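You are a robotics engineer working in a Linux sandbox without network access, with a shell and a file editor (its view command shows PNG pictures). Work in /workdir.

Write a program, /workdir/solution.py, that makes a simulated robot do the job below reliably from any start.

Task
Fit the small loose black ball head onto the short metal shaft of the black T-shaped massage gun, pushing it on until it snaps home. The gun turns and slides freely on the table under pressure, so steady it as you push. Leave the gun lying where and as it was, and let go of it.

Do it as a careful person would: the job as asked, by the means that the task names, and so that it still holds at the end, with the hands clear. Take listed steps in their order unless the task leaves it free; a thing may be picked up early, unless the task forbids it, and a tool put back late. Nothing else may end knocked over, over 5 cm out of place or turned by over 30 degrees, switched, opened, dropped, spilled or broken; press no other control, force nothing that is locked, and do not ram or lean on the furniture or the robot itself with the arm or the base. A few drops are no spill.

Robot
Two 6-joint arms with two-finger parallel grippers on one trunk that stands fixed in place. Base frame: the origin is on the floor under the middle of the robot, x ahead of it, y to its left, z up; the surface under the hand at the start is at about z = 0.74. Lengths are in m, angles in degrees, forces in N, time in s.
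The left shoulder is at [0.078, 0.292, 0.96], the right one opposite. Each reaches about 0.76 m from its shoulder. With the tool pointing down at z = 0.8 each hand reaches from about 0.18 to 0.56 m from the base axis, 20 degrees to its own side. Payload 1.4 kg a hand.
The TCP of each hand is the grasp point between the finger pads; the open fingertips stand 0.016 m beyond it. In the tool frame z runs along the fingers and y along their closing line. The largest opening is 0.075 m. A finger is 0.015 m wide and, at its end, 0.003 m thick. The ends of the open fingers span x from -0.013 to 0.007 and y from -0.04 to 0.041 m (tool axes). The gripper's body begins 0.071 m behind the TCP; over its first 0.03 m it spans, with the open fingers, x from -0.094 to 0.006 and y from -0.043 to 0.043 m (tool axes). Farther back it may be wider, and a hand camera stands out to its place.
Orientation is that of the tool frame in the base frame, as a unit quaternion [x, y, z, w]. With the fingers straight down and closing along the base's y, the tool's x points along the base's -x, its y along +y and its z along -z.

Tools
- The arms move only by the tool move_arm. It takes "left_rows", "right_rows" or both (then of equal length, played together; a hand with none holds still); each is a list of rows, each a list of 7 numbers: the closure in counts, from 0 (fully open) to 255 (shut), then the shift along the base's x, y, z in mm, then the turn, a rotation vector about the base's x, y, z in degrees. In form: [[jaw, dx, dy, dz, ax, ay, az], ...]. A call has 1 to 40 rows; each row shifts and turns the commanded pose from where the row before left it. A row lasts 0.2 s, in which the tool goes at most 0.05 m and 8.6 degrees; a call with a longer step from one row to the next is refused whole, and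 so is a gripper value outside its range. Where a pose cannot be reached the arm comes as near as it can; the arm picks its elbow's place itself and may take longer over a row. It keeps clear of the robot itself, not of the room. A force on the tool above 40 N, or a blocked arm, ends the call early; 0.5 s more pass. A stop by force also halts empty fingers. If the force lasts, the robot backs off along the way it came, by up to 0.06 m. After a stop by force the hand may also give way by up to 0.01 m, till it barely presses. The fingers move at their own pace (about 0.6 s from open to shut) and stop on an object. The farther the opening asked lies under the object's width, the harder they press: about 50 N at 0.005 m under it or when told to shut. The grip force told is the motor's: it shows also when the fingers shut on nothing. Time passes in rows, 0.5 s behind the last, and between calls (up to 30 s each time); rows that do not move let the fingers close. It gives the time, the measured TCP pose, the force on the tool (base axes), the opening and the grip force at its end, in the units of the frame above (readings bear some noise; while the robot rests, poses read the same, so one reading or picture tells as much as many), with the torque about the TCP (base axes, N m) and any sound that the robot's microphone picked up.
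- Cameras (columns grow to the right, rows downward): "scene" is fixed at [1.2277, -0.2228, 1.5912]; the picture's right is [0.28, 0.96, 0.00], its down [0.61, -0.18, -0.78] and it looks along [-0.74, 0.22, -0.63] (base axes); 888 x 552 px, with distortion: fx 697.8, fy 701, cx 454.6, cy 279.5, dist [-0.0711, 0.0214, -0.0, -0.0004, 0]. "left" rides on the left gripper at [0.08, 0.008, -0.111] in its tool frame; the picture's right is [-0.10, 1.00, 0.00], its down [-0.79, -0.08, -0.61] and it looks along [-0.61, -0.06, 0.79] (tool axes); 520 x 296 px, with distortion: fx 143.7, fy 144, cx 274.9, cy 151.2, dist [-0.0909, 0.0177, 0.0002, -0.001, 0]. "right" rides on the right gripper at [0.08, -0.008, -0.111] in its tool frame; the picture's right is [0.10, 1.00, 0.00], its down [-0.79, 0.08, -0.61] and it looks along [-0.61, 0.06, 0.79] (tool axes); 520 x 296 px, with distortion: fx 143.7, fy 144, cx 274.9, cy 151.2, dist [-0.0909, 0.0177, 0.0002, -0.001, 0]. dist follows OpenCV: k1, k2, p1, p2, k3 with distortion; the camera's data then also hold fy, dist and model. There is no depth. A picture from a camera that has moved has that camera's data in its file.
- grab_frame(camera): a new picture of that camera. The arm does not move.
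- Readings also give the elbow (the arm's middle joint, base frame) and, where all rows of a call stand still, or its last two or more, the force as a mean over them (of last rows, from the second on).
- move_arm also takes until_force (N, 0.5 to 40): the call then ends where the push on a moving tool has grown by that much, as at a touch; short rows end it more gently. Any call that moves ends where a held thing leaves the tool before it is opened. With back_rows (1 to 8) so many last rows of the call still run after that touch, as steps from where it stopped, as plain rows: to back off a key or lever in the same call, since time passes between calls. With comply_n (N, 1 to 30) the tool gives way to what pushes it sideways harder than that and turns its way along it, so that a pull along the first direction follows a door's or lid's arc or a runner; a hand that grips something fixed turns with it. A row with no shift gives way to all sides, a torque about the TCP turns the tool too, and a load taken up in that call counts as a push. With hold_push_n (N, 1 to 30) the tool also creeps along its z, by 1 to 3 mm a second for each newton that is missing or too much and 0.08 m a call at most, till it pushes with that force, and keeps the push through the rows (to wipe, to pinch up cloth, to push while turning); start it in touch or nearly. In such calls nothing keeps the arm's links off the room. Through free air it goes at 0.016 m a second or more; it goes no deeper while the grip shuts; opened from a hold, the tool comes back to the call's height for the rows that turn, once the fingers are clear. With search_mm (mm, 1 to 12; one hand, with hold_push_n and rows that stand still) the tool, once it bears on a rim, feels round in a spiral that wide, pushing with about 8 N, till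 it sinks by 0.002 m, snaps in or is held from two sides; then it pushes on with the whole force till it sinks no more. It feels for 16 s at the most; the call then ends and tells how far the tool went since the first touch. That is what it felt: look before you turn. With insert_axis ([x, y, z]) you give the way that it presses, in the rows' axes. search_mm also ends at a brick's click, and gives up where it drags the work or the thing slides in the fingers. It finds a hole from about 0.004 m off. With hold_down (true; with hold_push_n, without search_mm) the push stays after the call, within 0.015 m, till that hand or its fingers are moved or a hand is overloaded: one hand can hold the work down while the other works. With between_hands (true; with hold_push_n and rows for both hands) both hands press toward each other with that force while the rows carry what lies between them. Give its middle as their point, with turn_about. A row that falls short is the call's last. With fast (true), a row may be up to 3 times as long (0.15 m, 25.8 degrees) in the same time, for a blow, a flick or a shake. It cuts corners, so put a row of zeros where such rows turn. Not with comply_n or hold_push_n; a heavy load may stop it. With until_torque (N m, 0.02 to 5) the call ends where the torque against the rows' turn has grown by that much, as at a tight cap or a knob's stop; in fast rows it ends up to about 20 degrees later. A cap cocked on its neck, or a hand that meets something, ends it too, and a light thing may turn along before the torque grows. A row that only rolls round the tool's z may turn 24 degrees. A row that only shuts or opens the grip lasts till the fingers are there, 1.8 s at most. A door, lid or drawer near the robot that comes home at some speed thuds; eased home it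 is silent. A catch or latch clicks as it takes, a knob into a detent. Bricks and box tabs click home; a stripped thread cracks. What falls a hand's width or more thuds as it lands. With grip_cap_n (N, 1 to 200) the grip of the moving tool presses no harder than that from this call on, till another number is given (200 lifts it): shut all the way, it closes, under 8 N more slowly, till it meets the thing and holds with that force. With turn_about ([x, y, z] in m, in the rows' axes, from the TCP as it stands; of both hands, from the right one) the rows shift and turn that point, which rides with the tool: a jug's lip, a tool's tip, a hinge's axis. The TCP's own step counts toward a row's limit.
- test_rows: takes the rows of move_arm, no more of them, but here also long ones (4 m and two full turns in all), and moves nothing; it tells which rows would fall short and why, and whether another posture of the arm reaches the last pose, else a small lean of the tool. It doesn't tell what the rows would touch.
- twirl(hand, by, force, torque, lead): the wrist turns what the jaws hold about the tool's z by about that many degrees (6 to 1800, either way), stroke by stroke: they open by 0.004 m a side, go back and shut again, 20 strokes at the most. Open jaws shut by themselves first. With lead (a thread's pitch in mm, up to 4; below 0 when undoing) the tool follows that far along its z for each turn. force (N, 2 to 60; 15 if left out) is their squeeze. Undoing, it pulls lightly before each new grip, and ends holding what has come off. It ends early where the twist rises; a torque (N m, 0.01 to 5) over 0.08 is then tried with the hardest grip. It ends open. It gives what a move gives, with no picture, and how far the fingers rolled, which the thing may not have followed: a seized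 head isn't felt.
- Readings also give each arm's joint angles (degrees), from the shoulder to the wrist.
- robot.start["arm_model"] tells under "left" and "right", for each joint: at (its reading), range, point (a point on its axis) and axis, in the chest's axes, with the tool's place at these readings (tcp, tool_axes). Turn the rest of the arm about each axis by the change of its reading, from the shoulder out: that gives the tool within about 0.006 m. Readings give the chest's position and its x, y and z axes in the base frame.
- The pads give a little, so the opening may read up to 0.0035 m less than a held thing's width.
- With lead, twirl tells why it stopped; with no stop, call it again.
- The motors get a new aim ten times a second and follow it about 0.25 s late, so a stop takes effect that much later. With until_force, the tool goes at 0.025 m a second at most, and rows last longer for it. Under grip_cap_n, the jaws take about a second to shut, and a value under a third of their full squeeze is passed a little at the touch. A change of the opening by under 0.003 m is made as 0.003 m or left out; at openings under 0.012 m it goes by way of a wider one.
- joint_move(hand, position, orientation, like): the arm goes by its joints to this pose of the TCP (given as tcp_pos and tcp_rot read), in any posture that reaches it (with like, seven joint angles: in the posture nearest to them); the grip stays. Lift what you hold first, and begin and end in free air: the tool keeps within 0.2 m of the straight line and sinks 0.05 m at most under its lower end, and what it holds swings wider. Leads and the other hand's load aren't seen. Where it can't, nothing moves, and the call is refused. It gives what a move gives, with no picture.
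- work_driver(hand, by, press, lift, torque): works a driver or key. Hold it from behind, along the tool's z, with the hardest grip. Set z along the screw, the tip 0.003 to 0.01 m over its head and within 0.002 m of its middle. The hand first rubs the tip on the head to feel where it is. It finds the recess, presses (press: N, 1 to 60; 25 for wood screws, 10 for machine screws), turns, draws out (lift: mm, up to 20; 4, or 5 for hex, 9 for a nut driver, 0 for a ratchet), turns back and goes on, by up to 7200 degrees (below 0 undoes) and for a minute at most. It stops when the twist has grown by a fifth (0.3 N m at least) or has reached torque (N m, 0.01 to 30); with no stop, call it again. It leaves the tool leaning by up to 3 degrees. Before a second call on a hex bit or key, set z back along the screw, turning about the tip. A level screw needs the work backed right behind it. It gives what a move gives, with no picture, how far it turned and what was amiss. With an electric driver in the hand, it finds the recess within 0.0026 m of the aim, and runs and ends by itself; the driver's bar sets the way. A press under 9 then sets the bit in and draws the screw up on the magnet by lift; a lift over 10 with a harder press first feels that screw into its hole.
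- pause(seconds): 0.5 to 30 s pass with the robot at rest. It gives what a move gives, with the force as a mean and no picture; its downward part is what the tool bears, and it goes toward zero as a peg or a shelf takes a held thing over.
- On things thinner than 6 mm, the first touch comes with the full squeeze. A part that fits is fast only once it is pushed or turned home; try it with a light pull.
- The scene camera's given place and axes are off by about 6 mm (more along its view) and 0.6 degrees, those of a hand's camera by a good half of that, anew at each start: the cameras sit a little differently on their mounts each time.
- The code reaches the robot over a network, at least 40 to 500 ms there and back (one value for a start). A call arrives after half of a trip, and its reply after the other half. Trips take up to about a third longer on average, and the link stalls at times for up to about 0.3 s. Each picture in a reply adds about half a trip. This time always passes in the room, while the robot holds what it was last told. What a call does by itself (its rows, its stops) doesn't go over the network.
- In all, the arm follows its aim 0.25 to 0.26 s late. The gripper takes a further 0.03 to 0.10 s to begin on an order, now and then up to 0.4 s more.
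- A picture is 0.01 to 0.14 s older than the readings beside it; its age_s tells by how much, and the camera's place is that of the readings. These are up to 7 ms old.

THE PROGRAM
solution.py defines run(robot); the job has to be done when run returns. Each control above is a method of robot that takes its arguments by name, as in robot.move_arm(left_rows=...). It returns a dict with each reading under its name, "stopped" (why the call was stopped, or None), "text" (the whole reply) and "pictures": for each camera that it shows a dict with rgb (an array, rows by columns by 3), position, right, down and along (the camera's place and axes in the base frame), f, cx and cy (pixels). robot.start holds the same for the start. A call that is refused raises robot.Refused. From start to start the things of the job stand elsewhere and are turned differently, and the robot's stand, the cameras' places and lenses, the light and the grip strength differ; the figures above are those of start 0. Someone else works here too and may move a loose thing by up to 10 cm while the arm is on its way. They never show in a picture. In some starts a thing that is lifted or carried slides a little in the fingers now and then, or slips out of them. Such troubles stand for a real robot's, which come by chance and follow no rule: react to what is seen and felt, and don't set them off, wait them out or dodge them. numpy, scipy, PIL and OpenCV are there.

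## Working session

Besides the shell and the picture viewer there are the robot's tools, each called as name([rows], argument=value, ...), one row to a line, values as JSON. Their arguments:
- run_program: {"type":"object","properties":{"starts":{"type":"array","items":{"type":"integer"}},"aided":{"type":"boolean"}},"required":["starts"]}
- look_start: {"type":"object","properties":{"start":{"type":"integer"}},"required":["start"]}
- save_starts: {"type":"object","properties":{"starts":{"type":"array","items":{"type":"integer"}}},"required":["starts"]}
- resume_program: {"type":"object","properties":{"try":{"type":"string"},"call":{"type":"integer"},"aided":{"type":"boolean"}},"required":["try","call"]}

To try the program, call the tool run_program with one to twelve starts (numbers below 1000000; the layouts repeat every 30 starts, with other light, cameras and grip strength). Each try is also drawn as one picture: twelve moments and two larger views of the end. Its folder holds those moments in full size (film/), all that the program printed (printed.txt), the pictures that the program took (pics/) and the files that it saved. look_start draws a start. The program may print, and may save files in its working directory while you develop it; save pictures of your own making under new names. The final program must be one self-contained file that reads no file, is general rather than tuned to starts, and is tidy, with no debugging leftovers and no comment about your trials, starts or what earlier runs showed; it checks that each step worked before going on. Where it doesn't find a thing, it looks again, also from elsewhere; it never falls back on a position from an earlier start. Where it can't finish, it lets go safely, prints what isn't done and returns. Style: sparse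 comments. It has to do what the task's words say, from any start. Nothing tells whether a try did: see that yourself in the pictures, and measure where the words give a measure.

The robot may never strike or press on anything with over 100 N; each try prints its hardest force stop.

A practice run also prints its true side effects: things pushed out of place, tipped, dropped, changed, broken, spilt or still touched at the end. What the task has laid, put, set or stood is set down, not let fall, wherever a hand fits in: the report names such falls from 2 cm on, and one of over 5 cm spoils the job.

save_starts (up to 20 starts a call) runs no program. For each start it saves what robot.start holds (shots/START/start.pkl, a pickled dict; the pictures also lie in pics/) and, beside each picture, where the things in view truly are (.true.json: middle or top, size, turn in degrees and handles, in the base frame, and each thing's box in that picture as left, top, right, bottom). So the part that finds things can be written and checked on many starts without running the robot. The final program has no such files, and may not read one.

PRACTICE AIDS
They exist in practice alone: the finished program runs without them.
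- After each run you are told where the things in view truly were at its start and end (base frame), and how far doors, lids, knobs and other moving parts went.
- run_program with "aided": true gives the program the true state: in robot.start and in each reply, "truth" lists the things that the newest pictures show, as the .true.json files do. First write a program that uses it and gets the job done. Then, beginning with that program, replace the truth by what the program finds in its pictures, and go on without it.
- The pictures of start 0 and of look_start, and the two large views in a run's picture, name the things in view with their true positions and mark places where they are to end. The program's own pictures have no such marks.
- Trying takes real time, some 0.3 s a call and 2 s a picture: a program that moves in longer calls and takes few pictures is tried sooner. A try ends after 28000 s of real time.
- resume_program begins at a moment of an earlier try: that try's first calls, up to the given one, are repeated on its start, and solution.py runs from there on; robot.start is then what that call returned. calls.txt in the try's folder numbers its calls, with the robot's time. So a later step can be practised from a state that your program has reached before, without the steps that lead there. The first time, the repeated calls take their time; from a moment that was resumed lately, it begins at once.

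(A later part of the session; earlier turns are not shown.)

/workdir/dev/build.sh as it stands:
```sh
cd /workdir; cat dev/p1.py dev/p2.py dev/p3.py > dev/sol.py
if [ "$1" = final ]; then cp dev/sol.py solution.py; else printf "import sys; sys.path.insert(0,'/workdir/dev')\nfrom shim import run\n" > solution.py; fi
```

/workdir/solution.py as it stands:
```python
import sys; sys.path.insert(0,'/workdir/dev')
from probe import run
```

```bash
cd /workdir; bash dev/build.sh final; cmp solution.py runs/054_start130/solution.py && echo same; wc -l dev/p?.py; cat dev/p2.py
```

```text
same
  686 dev/p1.py
  241 dev/p2.py
  551 dev/p3.py
    8 dev/pp.py
 1486 total


# ---------------------------------------------------------------- planning

OPEN, GUN_GAP, LOOSE_GAP, BALL_GAP = 0.075, 0.064, 0.045, 0.035
BALL_IN_TOOL = np.array([-0.001, 0, 0.0085])
GUN_IN_TOOL = np.array([0, 0, 0.006])
HOVER = 0.06
LEANS = np.arange(-30, 46, 5)
APPROACH = np.array([0.025, 0, 0.045])
# Grips on the gun: x, y, heading of the hand's camera side in degrees, and how poorly each takes the push.
GUN_GRIPS = np.array([[-0.093, 0, 0, 0.3], [-0.093, 0, 180, 0.3], [-0.06, -0.042, 90, 0], [-0.06, -0.058, 90, 0.3],
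                      [-0.06, -0.07, 270, 1.2], [-0.06, -0.088, 270, 2]])
GUN_TIPS = np.array([SEAT, BARREL[0], HANDLE[0], HANDLE[1], (HANDLE[0] + HANDLE[1]) / 2])
SLIDE_COST = 0.8


def tilted(lean, side=0):
    """Axes of a tool that points down with its camera toward +x, leant that way and tipped sideways (degrees)."""
    return Rotation.from_euler("YX", np.c_[lean, 180 + side + 0 * lean], degrees=True).as_matrix()


def upright(axes):
    return axes[2, 2] > np.cos(BALL_TOPPLED / 2)


def shortfall(value, least, enough):
    """0 where a clearance is ample, rising to 1 where it is just bearable, infinite below that."""
    return np.where(value >= least, (np.maximum(enough - value, 0) / (enough - least)) ** 2, np.inf)


def beam_distance(points):
    return size(np.maximum(points[..., ::2] - BEAM_CORNER, 0))


def separation(a, b):
    """Clearance between each posture in a and each in b, both given as (centres, radii)."""
    flat = b[0].reshape(-1, 3)
    return np.array([((cdist(centres, flat) - a[1][:, None]).min(0).reshape(-1, len(b[1])) - b[1]).min(1)
                     for centres in a[0].reshape(-1, len(a[1]), 3)])


def between(first, second, share):
    """The gun's pose part way along a slide."""
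    middles = [origin + axes @ GUN_MIDDLE for origin, axes in (first, second)]
    axes = turn(share * rotvec(second[1] @ first[1].T)[2]) @ first[1]
    return middles[0] + share * (middles[1] - middles[0]) * [1, 1, 0] - axes @ GUN_MIDDLE, axes


def on(gun, points, axes=np.eye(3)):
    """Points and axes that are given in the gun's frame, in the base frame."""
    return gun[0] + points @ gun[1].T, gun[1] @ axes


class Planner:
    def __init__(self, tracker):
        self.tracker, self.clutter = tracker, Clutter(tracker)
        self.care = 1  # the weight of clearances against other costs

    def crowding(self, centres, radii):
        """The cost of being near other things; it stays finite, as their extent is only roughly known."""
        return 50 * np.maximum(2 - self.clutter.distance(centres) / radii, 0) ** 2 @ radii

    def room(self, centres, radii, gun=None):
        """Each sphere's clearance from the table, the gun and the robot's beam."""
        gun = gun or self.tracker.frame("gun")
        return centres[..., 2] - TABLE - radii, gun_distance(centres, gun) - radii, beam_distance(centres) - radii

    def rate(self, hand, positions, axes, gap, above, gun=None):
        """Joints at and `above` tool poses, and their costs."""
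        joints, raised = inverse(hand, positions, axes), inverse(hand, positions + above, axes)
        cost = shortfall(np.minimum(joint_margin(joints), joint_margin(raised)), 4 * DEG, 22 * DEG)
        centres, radii = arm_spheres(hand, np.nan_to_num(joints), gap)
        table, gun, beam = self.room(centres, radii, gun)
        beam = np.minimum(beam, beam_distance(centres + above) - radii)
        cost += shortfall(table[:, FINGER_PARTS:].min(1), 0.008, 0.025) + 1.5 * shortfall(table.min(1), 0.001, 0.006)
        cost += 0.5 * shortfall(gun.min(1), 0.002, 0.008) + shortfall(beam.min(1), 0.015, 0.04)
        cost += self.crowding(centres, radii)
        return np.nan_to_num(joints), np.nan_to_num(raised), self.care * cost

    def holds(self, hand, gun):
        """Ways to grip the gun where it lies: tool poses in the gun frame and costs."""
        index, lean, side = grid(range(len(GUN_GRIPS)), LEANS, range(-16, 17, 8)).T
        grips = GUN_GRIPS[index.astype(int)]
        axes = turn(grips[:, 2] * DEG) @ tilted(lean, side)
        positions = grips[:, :3] * [1, 1, 0] - axes @ GUN_IN_TOOL
        cost = self.rate(hand, *on(gun, positions, axes), GUN_GAP, HOVER * UP)[2]
        cost += grips[:, 3] + (lean / 70) ** 2 + (side / 30) ** 2
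        return positions[cost < np.inf], axes[cost < np.inf], cost[cost < np.inf]

    def slides(self, hand, positions, axes, first, second):
        """For each grip, the joints after sliding the gun between two poses, and the cost of the worst moment."""
        poses = [between(first, second, share) for share in np.linspace(0, 1, 6)]
        joints, _, costs = zip(*(self.rate(hand, *on(gun, positions, axes), GUN_GAP, 0.01 * UP, gun) for gun in poses))
        hits = np.array([(self.clutter.distance(on(gun, GUN_TIPS)[0]) < 0.03).sum() for gun in poses])
        smooth = abs(np.diff(joints, axis=0)).max((0, 2)) < 1
        return joints[-1], np.where(smooth, np.max(costs, 0) - costs[0], np.inf) + 1.5 * (hits.max() - hits[0])

    def grip_to_slide(self, hands, place):
        """The hand and the grip that suit best for sliding the gun to a pose."""
        best, lying = (np.inf, None), self.tracker.frame("gun")
        for hand in hands:
            positions, axes, cost = self.holds(hand, lying)
            if len(cost):
                cost = cost + self.slides(hand, positions, axes, lying, place)[1]
                if cost.min() < best[0]:
                    best = cost.min(), (hand, positions[cost.argmin()], axes[cost.argmin()])
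        if not best[1]:
            raise Trouble("no grip lets the gun be slid back")
        return best[1]

    def fits(self, hand, tilts, gun):
        """Ways to bring the ball to the shaft: the index of the tilt, joints, axes in the gun frame, spheres, costs."""
        index, heading = grid(range(len(tilts)), range(0, 360, 6)).T
        index = index.astype(int)
        axes = turn(heading * DEG) @ tilts[index]
        skew = np.arctan2(abs(axes[:, 0, 1]), abs(axes[:, 1, 1]))
        usable = (skew < 37 * DEG) & (axes[:, 0, 0] < 0)
        index, axes, skew = index[usable], axes[usable], skew[usable]
        poses = on(gun, SEAT - axes @ BALL_IN_TOOL, axes)
        joints, raised, cost = self.rate(hand, *poses, BALL_GAP, gun[1] @ APPROACH, gun)
        centres, radii = arm_spheres(hand, np.stack([joints, raised], 1), BALL_GAP)
        cost += self.care * self.crowding(centres[:, 1], radii)
        spheres = centres.reshape(len(joints), -1, 3), np.r_[radii, radii]
        return index, joints, axes, spheres, cost + (skew / (45 * DEG)) ** 2 + 0.3 * (1 + axes[:, 2, 2])

    def picks(self, hand, ball, tilts):
        """Ways to pick the ball up, a row of headings for each tilt: joints, axes and costs."""
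        axes = (ball[1] @ turn(np.arange(0, 360, 10) * DEG) @ tilts[:, None]).reshape(-1, 3, 3)
        joints, _, cost = self.rate(hand, ball[0] - axes @ BALL_IN_TOOL, axes, 0.055, HOVER * UP)
        cost += shortfall(-abs(axes[:, 2, 1]), -0.06, 0)
        return joints.reshape(len(tilts), -1, 6), axes.reshape(len(tilts), -1, 3, 3), cost.reshape(len(tilts), -1)

    def set_down(self, hand, near, lay, held):
        """A free place close to `near`, and axes at which the ball lies still: as it lay, unless that was upright."""
        steps, across = np.arange(-0.1, 0.101, 0.02), unit(held[:, 1] * [1, 1, 0])
        tips = np.array([rot(way * BALL_TOPPLED * across) for way in (-1, 1)] if upright(lay) else [lay])
        x, y, heading, tip = grid(steps, steps, np.arange(0, 360, 20) * DEG, range(len(tips))).T
        places, ball_axes = near + np.c_[x, y, 0 * x], turn(heading) @ tips[tip.astype(int)]
        axes = ball_axes @ held
        cost = self.rate(hand, places - axes @ BALL_IN_TOOL, axes, LOOSE_GAP, HOVER * UP)[2] + axes[:, 2, 2]
        cost += 10 * np.hypot(x, y) + 2 * shortfall(gun_distance(places, self.tracker.frame("gun")), 0.025, 0.08)
        return places[cost.argmin()], ball_axes[cost.argmin()]

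    def places(self, gun):
        """Poses in which to work on the gun and their costs: first where it lies, then ever farther slid and turned."""
        middle = gun[0] + gun[1] @ GUN_MIDDLE
        places = [(0, gun)]
        for share, angle in grid((0, 0.5, 1), np.arange(-160, 161, 20) * DEG):
            shift, axes = share * np.r_[WORK_SPOT - middle[:2], 0], turn(angle) @ gun[1]
            places.append((SLIDE_COST + 2 * size(shift) + 0.3 * abs(angle), (middle + shift - axes @ GUN_MIDDLE, axes)))
        return sorted(places, key=lambda place: place[0])

    def plan(self, ball=None, held=None):
        """The best postures for both hands, given the lying ball's pose or the carrier's axes with the ball upright."""
        best, lying = {"cost": np.inf}, self.tracker.frame("gun")
        carriers, tilts = (HANDS, tilted(LEANS)) if held is None else ([self.tracker.carrier], held[None])
        holds = {carrier: self.holds(OTHER[carrier], lying) for carrier in carriers}
        picks = {carrier: self.picks(carrier, ball, tilts) for carrier in carriers if held is None}
        for (detour, place), carrier in product(self.places(lying), carriers):
            positions, hold_axes, hold_cost = holds[carrier]
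            if detour + hold_cost.min(initial=np.inf) >= best["cost"]:
                continue
            tilt, joints, fit_axes, fit_spheres, fit_cost = self.fits(carrier, tilts, place)
            if held is None:
                pick_joints, pick_axes, pick_cost = picks[carrier]
                pick_cost = 0.7 * pick_cost[tilt] + 0.1 * (pick_joints[tilt, :, 5] - joints[:, 5:]) ** 2
                fit_cost = fit_cost + pick_cost.min(1)
            if detour + hold_cost.min() + fit_cost.min() >= best["cost"]:
                continue
            hold_joints, slide_cost = self.slides(OTHER[carrier], positions, hold_axes, lying, place)
            hold_cost = hold_cost + slide_cost + detour
            for i in np.argsort(hold_cost):
                hopeful = np.flatnonzero(fit_cost + hold_cost[i] < best["cost"])
                if not len(hopeful):
                    break
                holder = arm_spheres(OTHER[carrier], hold_joints[i], LOOSE_GAP)
                apart = separation(holder, (fit_spheres[0][hopeful], fit_spheres[1]))[0]
                cost = hold_cost[i] + fit_cost[hopeful] + 2 * self.care * shortfall(apart, 0.015, 0.05)
                j = hopeful[cost.argmin()]
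                if cost.min() < best["cost"]:
                    best = {"cost": cost.min(), "carrier": carrier, "place": place if detour else None,
                            "hold": (positions[i], hold_axes[i]), "fit": fit_axes[j],
                            "pick": pick_axes[tilt[j], pick_cost[j].argmin()] if held is None else held}
        return best

    def spheres(self, hand, joints):
        return arm_spheres(hand, joints, self.tracker.gap[hand])

    def way(self, hand, start, goal, other):
        """Cost and corners of the best path between two postures, with the other arm at the joints `other`."""
        ends = forward(hand, np.array([start, goal]))
        home = unit(ARM_BASE[hand] * [1, 1.3, 0] - ends[0] * [1, 1, 0])
        paths = [np.array([start, goal])]
        if np.array_equal(start, goal):
            return 0, paths[0]
        for lift, back, forth in grid((0, 0.04, 0.09, 0.15), (0, 0.06, 0.14), (0, 0.06, 0.14))[1:]:
            shifted = inverse(hand, ends[0] + lift * UP + home * [[back], [forth]], ends[1])
            paths += [np.array([start, *shifted, goal]), np.array([start, shifted.mean(0), goal])]
        best = np.inf, None
        for path in paths:
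            length = size(np.diff(forward(hand, path)[0], axis=0)).sum()
            if joint_margin(path[1:]).min() < 2 * DEG or not length < best[0]:
                continue
            legs = [np.linspace(a, b, 48 // (len(path) - 1)) for a, b in zip(path, path[1:])]
            centres, radii = self.spheres(hand, np.vstack(legs))
            table, gun, beam = (values.min(1) for values in self.room(centres, radii))
            arm = separation(self.spheres(OTHER[hand], other), (centres, radii))[0]
            lack = [np.max(min(enough, *values[[0, -1]]) - values) for values, enough in
                    ((table, 0.04), (gun, 0.025), (beam, 0.03), (arm, 0.045), (-self.crowding(centres, radii) / 50, 0))]
            cost = length + 20 * sum(lack)
            clear_of_robot = all(gaps.min() > min(0.012, gaps[0] - 0.003) for gaps in (arm, beam))
            if cost < best[0] and min(table.min(), gun.min()) > -0.005 and clear_of_robot:
                best = cost, path
        return best

    def passage(self, hand, start, goal, taken, other):
        """Paths that bring a hand to `goal`, the other arm first getting out of its way and of the spheres `taken`."""
        swing = 1 if hand == "right" else -1
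        position, axes = forward(OTHER[hand], other)
        inward = unit((ARM_BASE[OTHER[hand]] - position) * [1, 1, 0])
        offsets = grid((0, 0.04, 0.1, 0.16), (0, 0.05, 0.1, 0.15), np.arange(0, 1.3, 0.15))
        asides = inverse(OTHER[hand], position + offsets[:, :2] @ [UP, inward], np.tile(axes, (len(offsets), 1, 1)))
        asides[:, 0] += swing * offsets[:, 2]
        asides = np.vstack([other, asides[1:][joint_margin(asides[1:]) > 3 * DEG]])
        spheres = self.spheres(OTHER[hand], asides)
        apart = separation(taken, spheres).min(0)
        _, gun, beam = (values.min(1) for values in self.room(*spheres))
        costs = size(forward(OTHER[hand], asides)[0] - position) + shortfall(apart, 0.012, 0.06)
        costs[1:] += 0.05 + (shortfall(np.minimum(gun, beam), 0.015, 0.04) + 0.5 * self.crowding(*spheres))[1:]
        best = np.inf, None
        for i in np.argsort(costs)[:12]:
            if costs[i] + size(forward(hand, goal)[0] - forward(hand, start)[0]) < best[0]:
                first = self.way(OTHER[hand], other, asides[i], start) if i else (0, None)
                second = self.way(hand, start, goal, asides[i])
                cost = costs[i] + 0.3 * first[0] + second[0]
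                if cost < best[0]:
                    best = cost, [(OTHER[hand], first[1])] * bool(i) + [(hand, second[1])]
        if best[1] is None:
            raise Trouble(f"no clear way for the {hand} arm")
        return best[1]
```

```bash
cd /workdir; cat dev/p3.py
```

```text
# ---------------------------------------------------------------- doing

SHUT = 255
AWKWARD = 2.5  # the cost of a plan that is worth a second pick to avoid
BALL_SLACK, GUN_SLACK = np.array([0.002, 0.0007, 0.0016]), np.array([0.0025, 0.0015, 0.0025])
# Stages of lowering a hand: height over the grasp, multiple of the slack, opening.
GUN_STAGES = ((HOVER, 8, OPEN), (0.028, 2.5, OPEN), (0, 1, GUN_GAP))
BALL_STAGES = ((HOVER, 8, OPEN), (0.03, 4, OPEN), (0.01, 3, OPEN), (0.003, 1.5, 0.055), (0, 1, 0.046))
ANGLE_SLACK = 5 * DEG
# Small corrections spare the shoulder, whose friction is the greatest.
NIMBLE = np.array([1, 0, 1, 1, 1, 0.2])
# Forces up to these may be the joints' friction alone.
FRICTION = np.array([16, 16, 5.5])
# Loads on the ball, toward the gun and down: to feel whether the shaft has caught it, and to push it home.
FEELS = ((3, 0), (3, 5), (-6, 0))
PUSHES = ((4, 5), (7, 11), (7, 17), (7, 22), (6, 27), (5, 32))
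ASIDES = (0, 0.0025, -0.0025)  # where to aim beside the shaft, one attempt after another
# Places from which a hand can look at the table, y being to its own side.
LOOKOUTS = np.array([[0.36, 0.3, 1.03], [0.36, 0.06, 1.03], [0.34, 0.14, 0.9]])
EVERY_CAMERA = (*HANDS, "scene")


def strides(hand, joints):
    """The shifts (mm) and turns (degrees) from each posture to the next."""
    positions, axes = forward(hand, joints)
    return np.c_[1000 * np.diff(positions, axis=0), rotvec(axes[1:] @ np.swapaxes(axes[:-1], 1, 2)) / DEG]


def straying(first, second):
    """How far any end of the gun differs between two poses."""
    return size((on(first, GUN_TIPS)[0] - on(second, GUN_TIPS)[0])[:, :2]).max()


class Arms:
    """Moves and looks, keeping the tracker up to date."""

    def __init__(self, robot):
        self.robot = robot
        self.tracker = Tracker(robot.start)
        self.aim = {hand: self.tracker.joints(hand) for hand in HANDS}
        self.jaw = {hand: 0 for hand in HANDS}
        self.holder, self.snapped = None, False
        pictures = robot.start["pictures"]
        for hand in HANDS:
            self.tracker.calibrate(hand, pictures[hand])
        for camera in ("scene", *HANDS):
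            self.tracker.see(camera, pictures[camera])
        self.planner = Planner(self.tracker)
        for camera in EVERY_CAMERA:
            self.planner.clutter.carve(camera, pictures[camera])

    @property
    def gun(self):
        return self.tracker.frame("gun")

    def listen(self, reply):
        heard = str(reply.get("heard", ""))
        if "snap" in heard or "pop" in heard:
            self.snapped = heard.rfind("snap") > heard.rfind("pop")
        return reply

    def move(self, paths, step=0.03, still=0):
        """Play paths of joint postures, one for each hand named; False if the robot cut them short."""
        corners = {hand: np.vstack([self.aim[hand], path]) for hand, path in paths.items()}
        if not all(np.isfinite(path).all() for path in corners.values()):
            return False
        rows = {hand: [] for hand in paths}
        for leg in range(len(next(iter(corners.values()))) - 1):
            tenths = np.vstack([strides(hand, np.linspace(*path[leg:leg + 2], 11)) for hand, path in corners.items()])
            count = int(10 * max(size(tenths[:, :3]).max() / 1000 / step, size(tenths[:, 3:]).max() / 7)) + 1
            for hand, path in corners.items():
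                rows[hand] += strides(hand, np.linspace(*path[leg:leg + 2], count + 1)).tolist()
        rows = {hand + "_rows": [[self.jaw[hand], *row] for row in rows[hand] + [[0] * 6] * still] for hand in paths}
        for first in range(0, len(next(iter(rows.values()))), 40):
            reply = self.listen(self.robot.move_arm(**{name: steps[first:first + 40] for name, steps in rows.items()}))
            self.tracker.follow(reply)
            short = [hand for hand in paths
                     if reply["stopped"] or any(key.startswith(hand + " hand out of reach") for key in reply)]
            if short:
                for hand in paths:
                    self.aim[hand] = self.tracker.joints(hand) if hand in short else corners[hand][-1]
                return False
        self.aim.update({hand: path[-1] for hand, path in corners.items()})
        return True

    def set_jaw(self, hand, gap):
        jaw, self.jaw[hand] = self.jaw[hand], int(SHUT * (1 - gap / OPEN))
        if jaw != self.jaw[hand]:
            self.move({hand: self.aim[hand]})

    def shift(self, hand, offset):
        position, axes = forward(hand, self.aim[hand])
        for share in (1, 0.7, 0.4):
            joints = inverse(hand, position + share * offset, axes)
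            if joint_margin(joints) > 0:
                return self.move({hand: joints}, 0.015)

    def play(self, moves):
        for hand, path in moves:
            if path is None or not self.move({hand: path[1:]}, 0.02 if hand == self.tracker.carrier else 0.035, 1):
                raise Trouble(f"the {hand} arm did not get through")

    def travel(self, hand, position, axes, above):
        """Go to a place `above` a tool pose."""
        goal, target = (inverse(hand, position + offset, axes) for offset in (above, 0))
        other = self.tracker.joints(OTHER[hand])
        if not np.isfinite([goal, target]).all():
            raise Trouble(f"a place is out of the {hand} hand's reach")
        if self.holder:
            self.play([(hand, self.planner.way(hand, self.aim[hand], goal, other)[1])])
        else:
            taken = self.planner.spheres(hand, np.array([goal, target]))
            self.play(self.planner.passage(hand, self.aim[hand], goal, taken, other))

    def step_aside(self, hand, postures, guns):
        """Move a hand clear of these postures of the other arm and these poses of the gun."""
        centres, radii = self.planner.spheres(OTHER[hand], postures)
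        tips = [on(gun, GUN_TIPS)[0] for gun in guns]
        taken = np.concatenate([centres, tips], 1), np.r_[radii, [0.04] * len(GUN_TIPS)]
        self.play(self.planner.passage(OTHER[hand], postures[0], postures[0], taken, self.tracker.joints(hand))[:-1])

    def flex(self, hand, force):
        """By how much to aim the soft joints beyond where they are for the tool to push with this force."""
        return self.tracker.levers[hand][:3].T @ force / STIFFNESS

    def correction(self, hand, offset):
        return NIMBLE * (np.linalg.pinv(self.tracker.levers[hand][:3] * NIMBLE) @ offset)

    def eased(self, hand, down):
        """The aim at which a hand presses down with just this force."""
        return self.aim[hand] + self.flex(hand, (self.tracker.force[hand][2] - down) * UP)

    def miss(self, hand, point, target, axes):
        """How far a point of the tool is from its target, and by what angle the tool is off."""
        position, now = self.tracker.frame(hand)
        return target - position - now @ point, size(rotvec(axes @ now.T))

    def within(self, hand, point, target, axes, slack):
        """`slack` holds the tolerated offsets as rows, at right angles to one another."""
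        offset, angle = self.miss(hand, point, target, axes)
        return size(slack @ offset / dot(slack, slack)) < 1 and angle < ANGLE_SLACK

    def relieve(self, hand):
        """Lift an empty hand that has come down on something."""
        excess = self.tracker.force[hand][2] - FRICTION[2]
        if excess > 0 and self.tracker.touch_table(hand):
            self.shift(hand, (0.003 + 0.001 * excess) * UP)
        elif excess > 3:
            raise Trouble(f"the {hand} hand met something")

    def steer(self, hand, point, target, axes, slack, tries=8):
        """Bring a point of the tool to a target, correcting by the readings for sag and friction."""
        for again in range(tries):
            if hand != self.tracker.carrier:
                self.relieve(hand)
            offset, angle = self.miss(hand, point, target, axes)
            stuck = again and any(-np.sign(offset) * self.tracker.force[hand] > FRICTION)
            home = self.snapped and hand == self.tracker.carrier
            if stuck or home or self.within(hand, point, target, axes, slack):
                return
            joints = self.tracker.joints(hand)
            if np.hypot(size(offset) / 0.01, angle / ANGLE_SLACK) > 1:
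                step = inverse(hand, *self.tracker.as_read(hand, target - axes @ point, axes)) - joints
            else:
                step = self.correction(hand, 0.85 * offset)
            if not self.move({hand: self.aim[hand] + step}, 0.012, 3):
                raise Trouble(f"the {hand} hand could not get where it had to be")

    def picture(self, camera):
        return self.listen(self.robot.grab_frame(camera=camera))["pictures"][camera]

    def look(self, *cameras):
        """The best that any of these cameras can tell of the gun and of the ball."""
        cameras = sorted(cameras, key=lambda camera: camera != self.tracker.carrier)
        reports = [self.tracker.see(camera, self.picture(camera)) for camera in cameras]
        telling = ("hidden", "missing", "seen").index
        return {thing: max((report[thing] for report in reports), key=telling) for thing in LOOSE}

    def go_to_lookout(self, hand, lookout):
        with suppress(Trouble):
            self.travel(hand, lookout * [1, np.sign(ARM_BASE[hand][1]), 1], turn(np.pi) @ tilted(20)[0], 0)

    def survey(self):
        """Look from both sides at what stands around the work."""
        for hand in HANDS:
            self.go_to_lookout(hand, LOOKOUTS[0])
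        for camera in EVERY_CAMERA:
            picture = self.picture(camera)
            self.tracker.see(camera, picture)
            self.planner.clutter.carve(camera, picture)

    def locate(self, thing):
        """Find a loose thing, if need be all over the table and from other places."""
        if self.look("scene")[thing] == "seen" or self.look(*HANDS)[thing] == "seen":
            return
        self.tracker.known.discard(thing)
        for lookout, hand in product(LOOKOUTS, [hand for hand in HANDS if hand != self.holder]):
            self.go_to_lookout(hand, lookout)
            if self.look("scene", hand)[thing] == "seen":
                return
        raise Trouble(f"the {thing} is nowhere to be seen")


class Job(Arms):
    def __init__(self, robot):
        super().__init__(robot)
        self.plan = None
        self.ball_rest = self.gun_rest = None
        self.ball_axes = np.eye(3)  # how the ball lies, or last lay
        self.held_axes = None  # axes of the carrier at which the ball is upright
        self.misses = 0

    def adopt(self, plan):
        if np.isinf(plan["cost"]):
            raise Trouble("no posture lets both hands work on the gun")
        self.plan = plan

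    def places(self):
        """Where the things that lie loose are."""
        tips = on(self.gun, GUN_TIPS)[0]
        return np.vstack([tips, self.tracker.frame("ball")[0]]) if not self.tracker.carrier else tips

    def line_up(self, hand, point, grasp, slack, height):
        """Steer an open hand to a height over its grasp; gives its camera's report, or None if a thing was moved."""
        places = self.places()
        for again in range(8):
            target, axes = grasp()
            if again or height < HOVER:
                self.steer(hand, point, target + height * UP, axes, slack[:, None] * axes.T)
            report = self.look(hand)
            if report["gun"] == "missing":
                self.look("scene")
            if size(self.places() - places).max() > 0.02:
                return None
            target, axes = grasp()
            if self.within(hand, point, target + height * UP, axes, 1.3 * slack[:, None] * axes.T):
                break
        return report

    def close_in(self, hand, thing, point, grasp, slack, stages):
        """Lower an open hand around a loose thing, looking on the way; False if something was moved meanwhile."""
        self.set_jaw(hand, OPEN)
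        target, axes = grasp()
        self.travel(hand, target - axes @ point, axes, HOVER * UP)
        for height, wide, gap in stages:
            self.set_jaw(hand, gap)
            report = self.line_up(hand, point, grasp, wide * slack, height)
            if not report or report[thing] == "missing" or (report[thing] == "hidden" and height == HOVER):
                self.set_jaw(hand, OPEN)
                self.shift(hand, (HOVER - height) * UP)
                return False
        return True

    def fetch_ball(self):
        def grasp():
            return self.tracker.frame("ball")[0], self.plan["pick"]
        for _ in range(6):
            for thing in LOOSE:
                self.locate(thing)
            self.adopt(self.planner.plan((self.tracker.frame("ball")[0], self.ball_axes)))
            hand = self.plan["carrier"]
            if self.close_in(hand, "ball", BALL_IN_TOOL, grasp, BALL_SLACK, BALL_STAGES):
                self.ball_rest = self.tracker.frame("ball")[0]
                self.grip_ball(hand)
                self.shift(hand, HOVER * UP)
                self.check_ball()
                self.look(hand)
                return
        raise Trouble("the ball could not be picked up")

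    def grip_ball(self, hand):
        self.held_axes = self.ball_axes.T @ self.tracker.frame(hand)[1]
        self.set_jaw(hand, 0)
        self.tracker.take_ball(hand)
        self.check_ball()

    def has_ball(self):
        return 0.02 < self.tracker.gap[self.tracker.carrier] < 0.033

    def check_ball(self):
        if not self.has_ball():
            raise Trouble("the ball is not in the fingers")

    def take_both(self):
        """Pick the ball up and grip the gun; the ball is taken anew if the gun has come to lie awkwardly for it."""
        for _ in range(6):
            if not self.tracker.carrier:
                self.fetch_ball()
            self.locate("gun")
            plan = self.planner.plan(held=self.held_axes)
            if plan["cost"] > AWKWARD:
                ball = self.planner.set_down(self.tracker.carrier, self.ball_rest, self.ball_axes, self.held_axes)
                if plan["cost"] > self.planner.plan(ball)["cost"] + AWKWARD:
                    self.put_ball_back()
                    continue
            self.adopt(plan)
            if self.grip_gun(OTHER[plan["carrier"]], *plan["hold"]):
                return
        raise Trouble("the gun could not be gripped")

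    def grip_gun(self, hand, position, axes):
        def grasp():
            return on(self.gun, position + axes @ GUN_IN_TOOL, axes)
        if not self.close_in(hand, "gun", GUN_IN_TOOL, grasp, GUN_SLACK, GUN_STAGES):
            return False
        self.gun_rest, self.plan["place"] = self.gun_rest or self.gun, self.plan["place"] or self.gun
        self.set_jaw(hand, 0)
        self.holder = hand
        self.tracker.gripped.add("gun")
        self.tracker.loosen(GUN, [0.0015, 0.0015, 0.0005, 0.005, 0.01, 0.03])
        self.check_gun()
        self.look(hand)
        return True

    def has_gun(self):
        return 0.03 < self.tracker.gap[self.holder] < 0.047

    def check_gun(self):
        if not self.has_gun():
            raise Trouble("the gun is not in the fingers")

    def slide_gun(self, place, slack):
        """Slide the gripped gun over the table to a pose."""
        hand = self.holder
        for _ in range(6):
            gun, (position, axes) = self.gun, self.tracker.frame(hand)
            if straying(gun, place) < slack:
                return
            grip = (position - gun[0]) @ gun[1], gun[1].T @ axes
            poses = [between(gun, place, share) for share in np.linspace(0, 1, 2 + int(straying(gun, place) / 0.02))]
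            path = np.array([inverse(hand, *self.tracker.as_read(hand, *on(pose, *grip))) for pose in poses])
            if joint_margin(path).min() < -5 * DEG:
                raise Trouble("the gun could not be slid that far")
            path = np.clip(path, JOINT_MIN, JOINT_MAX)
            self.step_aside(OTHER[hand], path, poses)
            arrived = self.move({hand: path[1:] + self.aim[hand] - path[0]}, 0.012, 1)
            self.tracker.carry_gun(hand, (position, axes))
            self.check_gun()
            self.look(hand, "scene")
            if not arrived:
                raise Trouble("the gun could not be slid")

    def bring_ball(self, offset, slack, cameras):
        """Steer the ball to an offset from its seat until the cameras agree that it is there."""
        hand, axes = self.tracker.carrier, self.plan["fit"]
        for _ in range(4):
            if self.snapped:
                return
            limits = np.array(slack)[:, None] * self.gun[1].T
            self.steer(hand, self.tracker.state[BALL], *on(self.gun, SEAT + offset, axes), limits, 5)
            self.check_ball()
            self.look(*cameras)
            if self.within(hand, self.tracker.state[BALL], *on(self.gun, SEAT + offset, axes), 1.4 * limits):
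                return

    def press(self, rest, along, down):
        """From the postures `rest`, press the ball toward the gun and down while the holder bears against it."""
        shaft = self.gun[1][:, 0]
        loads = {self.tracker.carrier: -along * shaft - down * UP,
                 self.holder: 0.5 * along * shaft - (0.5 * abs(along) + 0.4 * max(down, -2 * down)) * UP}
        self.move({hand: rest[hand] + self.flex(hand, load) for hand, load in loads.items()}, 0.008, 2)
        self.tracker.unsettle(1.4)
        self.check_ball()

    def withstands(self, loads):
        """Put one load after another on the ball; True if it snapped home or stayed on the shaft throughout."""
        hand = self.tracker.carrier
        rest, stayed = {**self.aim, hand: self.eased(hand, 1.5)}, True
        for along, down in loads:
            if stayed and not self.snapped:
                self.press(rest, along, down)
                stayed = self.snapped or self.on_shaft()
        if stayed:
            self.press(rest, 0, 0)
        else:
            self.move({**rest, hand: rest[hand] + self.correction(hand, self.gun[1] @ [0.012, 0, 0.002])}, 0.008)
        return stayed

    def on_shaft(self):
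        self.look(*HANDS)
        offset = self.tracker.ball_on_gun() - SEAT
        return size(offset[:2]) < 0.006 and -0.003 < offset[2] < 0.009

    def seek_shaft(self):
        """Offer the ball to the shaft till it snaps home or is caught."""
        for aside in ASIDES:
            self.bring_ball([0.01, aside, 0.001], [0.003, 0.002, 0.0025], EVERY_CAMERA)
            for height in (-0.0015, 0.0025):
                self.bring_ball([0.0007, aside, height], [0.0018, 0.001, 0.0015], HANDS)
            if self.withstands(FEELS):
                return
            self.check_gun()
        self.misses += 1
        raise Trouble("the ball does not go onto the shaft")

    def suppose_toppled(self):
        """Take it that the ball had toppled before it was picked up, each time toward another side."""
        picked = self.ball_axes @ self.held_axes
        toward_pad = rot(BALL_TOPPLED * unit(np.cross(UP, picked[:, 1])))
        self.ball_axes = toward_pad if upright(self.ball_axes) else turn(140 * DEG) @ self.ball_axes
        self.held_axes = self.ball_axes.T @ picked

    def regrip_ball(self):
        """Let the caught ball come square on the shaft, and take it again."""
        hand = self.tracker.carrier
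        axes = self.tracker.frame(hand)[1]
        self.set_jaw(hand, LOOSE_GAP)
        self.tracker.seat_ball(0.003)
        if self.on_shaft():
            self.line_up(hand, BALL_IN_TOOL, lambda: (self.tracker.frame("ball")[0], axes), BALL_SLACK, 0)
        if not self.on_shaft():
            self.tracker.lose_ball()
            raise Trouble("the ball fell off the shaft")
        self.ball_axes = np.eye(3)
        self.grip_ball(hand)
        self.plan["fit"] = self.gun[1].T @ self.held_axes

    def fit_ball(self):
        hand = self.tracker.carrier
        target, axes = on(self.gun, SEAT, self.plan["fit"])
        self.travel(hand, target - axes @ BALL_IN_TOOL, axes, self.gun[1] @ APPROACH)
        self.check_ball()
        self.look(*EVERY_CAMERA)
        self.bring_ball([0.02, 0, 0.022], [0.005] * 3, [hand])
        for _ in range(4):
            self.seek_shaft()
            if not self.snapped:
                self.regrip_ball()
                self.withstands(PUSHES)
            if self.snapped:
                return
        raise Trouble("the ball did not snap home")

    def release_ball(self):
        hand = self.tracker.carrier
        if self.snapped:
            self.set_jaw(hand, LOOSE_GAP)
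            self.tracker.seat_ball(0.001)
            away, closing = self.gun[1] @ APPROACH, self.tracker.frame(hand)[1][:, 1]
            self.shift(hand, away - (away @ closing) * closing)
        else:
            self.set_jaw(hand, BALL_GAP)
            self.set_jaw(hand, OPEN)
            self.tracker.lose_ball()
            self.shift(hand, HOVER * UP)
        self.look(*HANDS)

    def release_gun(self):
        hand, self.holder = self.holder, None
        self.set_jaw(hand, GUN_GAP)
        self.tracker.gripped.discard("gun")
        self.tracker.settle_gun(0.002)
        position, axes = self.tracker.read[hand]
        with suppress(Trouble):
            self.step_aside(OTHER[hand], inverse(hand, position + 0.04 * UP, axes)[None], [self.gun])
        self.shift(hand, HOVER * UP)

    def clear_hands(self):
        for hand in HANDS:
            with suppress(Trouble):
                self.step_aside(hand, self.tracker.joints(OTHER[hand])[None], [self.gun])

    def leave_gun(self):
        """Put the gun back as it lay, should it have left that pose, and let go of it."""
        for _ in range(4):
            if self.holder:
                with suppress(Trouble):
                    self.slide_gun(self.gun_rest, 0.005)
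                self.release_gun()
            self.clear_hands()
            self.locate("gun")
            if straying(self.gun, self.gun_rest) < 0.015:
                return
            empty = [hand for hand in HANDS if hand != self.tracker.carrier]
            self.grip_gun(*self.planner.grip_to_slide(empty, self.gun_rest))
        raise Trouble("the gun does not lie as it did")

    def check_fit(self):
        if self.look(*EVERY_CAMERA)["ball"] == "missing" or not self.snapped:
            self.tracker.lose_ball()
            popped, self.snapped = not self.snapped, False
            self.locate("ball")
            if popped or size(self.tracker.ball_on_gun() - SEAT) > 0.015:
                raise Trouble("the ball came off again")

    def work(self):
        """Do whatever is still left to do."""
        if not self.snapped:
            if self.holder:
                self.leave_gun()
            self.take_both()
            self.slide_gun(self.plan["place"], 0.012)
            self.fit_ball()
            self.release_ball()
        self.leave_gun()
        self.check_fit()

    def back_off(self):
        """After trouble: note what has left the fingers and lift the hands that hold nothing down."""
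        self.planner.care = min(2 * self.planner.care, 4)
        if self.tracker.carrier and (self.snapped or not self.has_ball()):
            self.release_ball()
        elif self.tracker.bearer == "gun" and not self.snapped:
            self.tracker.lose_ball()
        elif self.tracker.carrier and self.misses > 1:
            self.suppose_toppled()
        if self.holder and not self.has_gun():
            self.release_gun()
        for hand in HANDS:
            if hand != self.holder:
                if hand != self.tracker.carrier:
                    self.set_jaw(hand, OPEN)
                self.shift(hand, max(TABLE + 0.08 - self.tracker.read[hand][0][2], 0) * UP)

    def put_ball_back(self):
        hand = self.tracker.carrier
        place, ball_axes = self.planner.set_down(hand, self.ball_rest, self.ball_axes, self.held_axes)
        point, axes = self.tracker.state[BALL].copy(), ball_axes @ self.held_axes
        self.travel(hand, place - axes @ point, axes, HOVER * UP)
        self.steer(hand, point, place + 0.008 * UP, axes, 0.004 * np.eye(3))
        self.look(hand)
        self.steer(hand, point, place - 0.001 * UP, axes, np.diag([0.004, 0.004, 0.001]), 4)
        self.ball_axes = ball_axes
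        self.release_ball()

    def give_up(self):
        if self.gun_rest:
            with suppress(Trouble):
                self.leave_gun()
        if self.holder:
            self.release_gun()
        if self.tracker.carrier:
            self.put_ball_back()
        self.clear_hands()


def run(robot):
    job, troubles = Job(robot), (Trouble, robot.Refused)
    job.survey()
    for _ in range(12):
        try:
            return job.work()
        except troubles as trouble:
            reason = trouble
            with suppress(*troubles):
                job.back_off()
    with suppress(*troubles):
        job.give_up()
    print(f"Not done: {'the gun is not back in place' if job.snapped else 'the ball head is not fitted'} ({reason}).")
```

```bash
cd /workdir; ls runs | tail -30; ls runs/054_start128 runs/054_start128/film; cat dev/probe.py; cat dev/build.sh; cat /tmp/f.sh
```

```text
051_start116
052_start117
052_start118
052_start119
052_start120
052_start121
052_start122
052_start123
052_start124
053_start118
053_start121
053_start124
054_start125
054_start126
054_start127
054_start128
054_start129
054_start130
054_start131
054_start132
054_start133
054_start134
055_start130
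056_start130
057_start130
058_start130
059_start130
060_start130
061_start130
062_start130
runs/054_start128:
calls.txt
film
film.png
pics
printed.txt
solution.py

runs/054_start128/film:
00_0s.png
01_19s.png
02_37s.png
03_55s.png
04_71s.png
05_89s.png
06_102s.png
07_125s.png
08_145s.png
09_172s.png
10_216s.png
11_232s.png
import pickle
def run(robot):
    s=robot.start; r=robot.pause(seconds=0.5); T=[]
    for c in('scene','left','right'): T+=robot.grab_frame(camera=c)['truth']
    pickle.dump((s,r,T),open('probe.pkl','wb'))
    print({t['name']:(t['centre'],t['tilt'],t['yaw']) for t in T if t['name'] in('ball head','massage gun')},s.get('stopped'),[k for k in s if 'reach' in k])
    import numpy as np
    D={t['name']:t for t in T}; g,b=D['massage gun'],D['ball head']; a=np.radians(g['yaw']); G=np.array([[np.cos(a),-np.sin(a),0],[np.sin(a),np.cos(a),0],[0,0,1]])
    print('rel',((np.array(b['centre'])-g['centre'])@G-[.046,.047,.001]).round(4)*1000)
cd /workdir; cat dev/p1.py dev/p2.py dev/p3.py > dev/sol.py
if [ "$1" = final ]; then cp dev/sol.py solution.py; else printf "import sys; sys.path.insert(0,'/workdir/dev')\nfrom shim import run\n" > solution.py; fi
awk '/^# (plan|suppose|put_ball|fetch|regrip|give| no plan)|^## trouble in (take|fit|leave|fetch)/{print} /^# press 3 5|^# fit_ball|^# release_ball/{getline n; print $0, substr(n,1,10), substr(n,index(n,"true"))} /!!/{print substr($0,1,12), substr($0,index($0,"!!"),120)}' runs/$1/log.txt | cut -c1-150
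```

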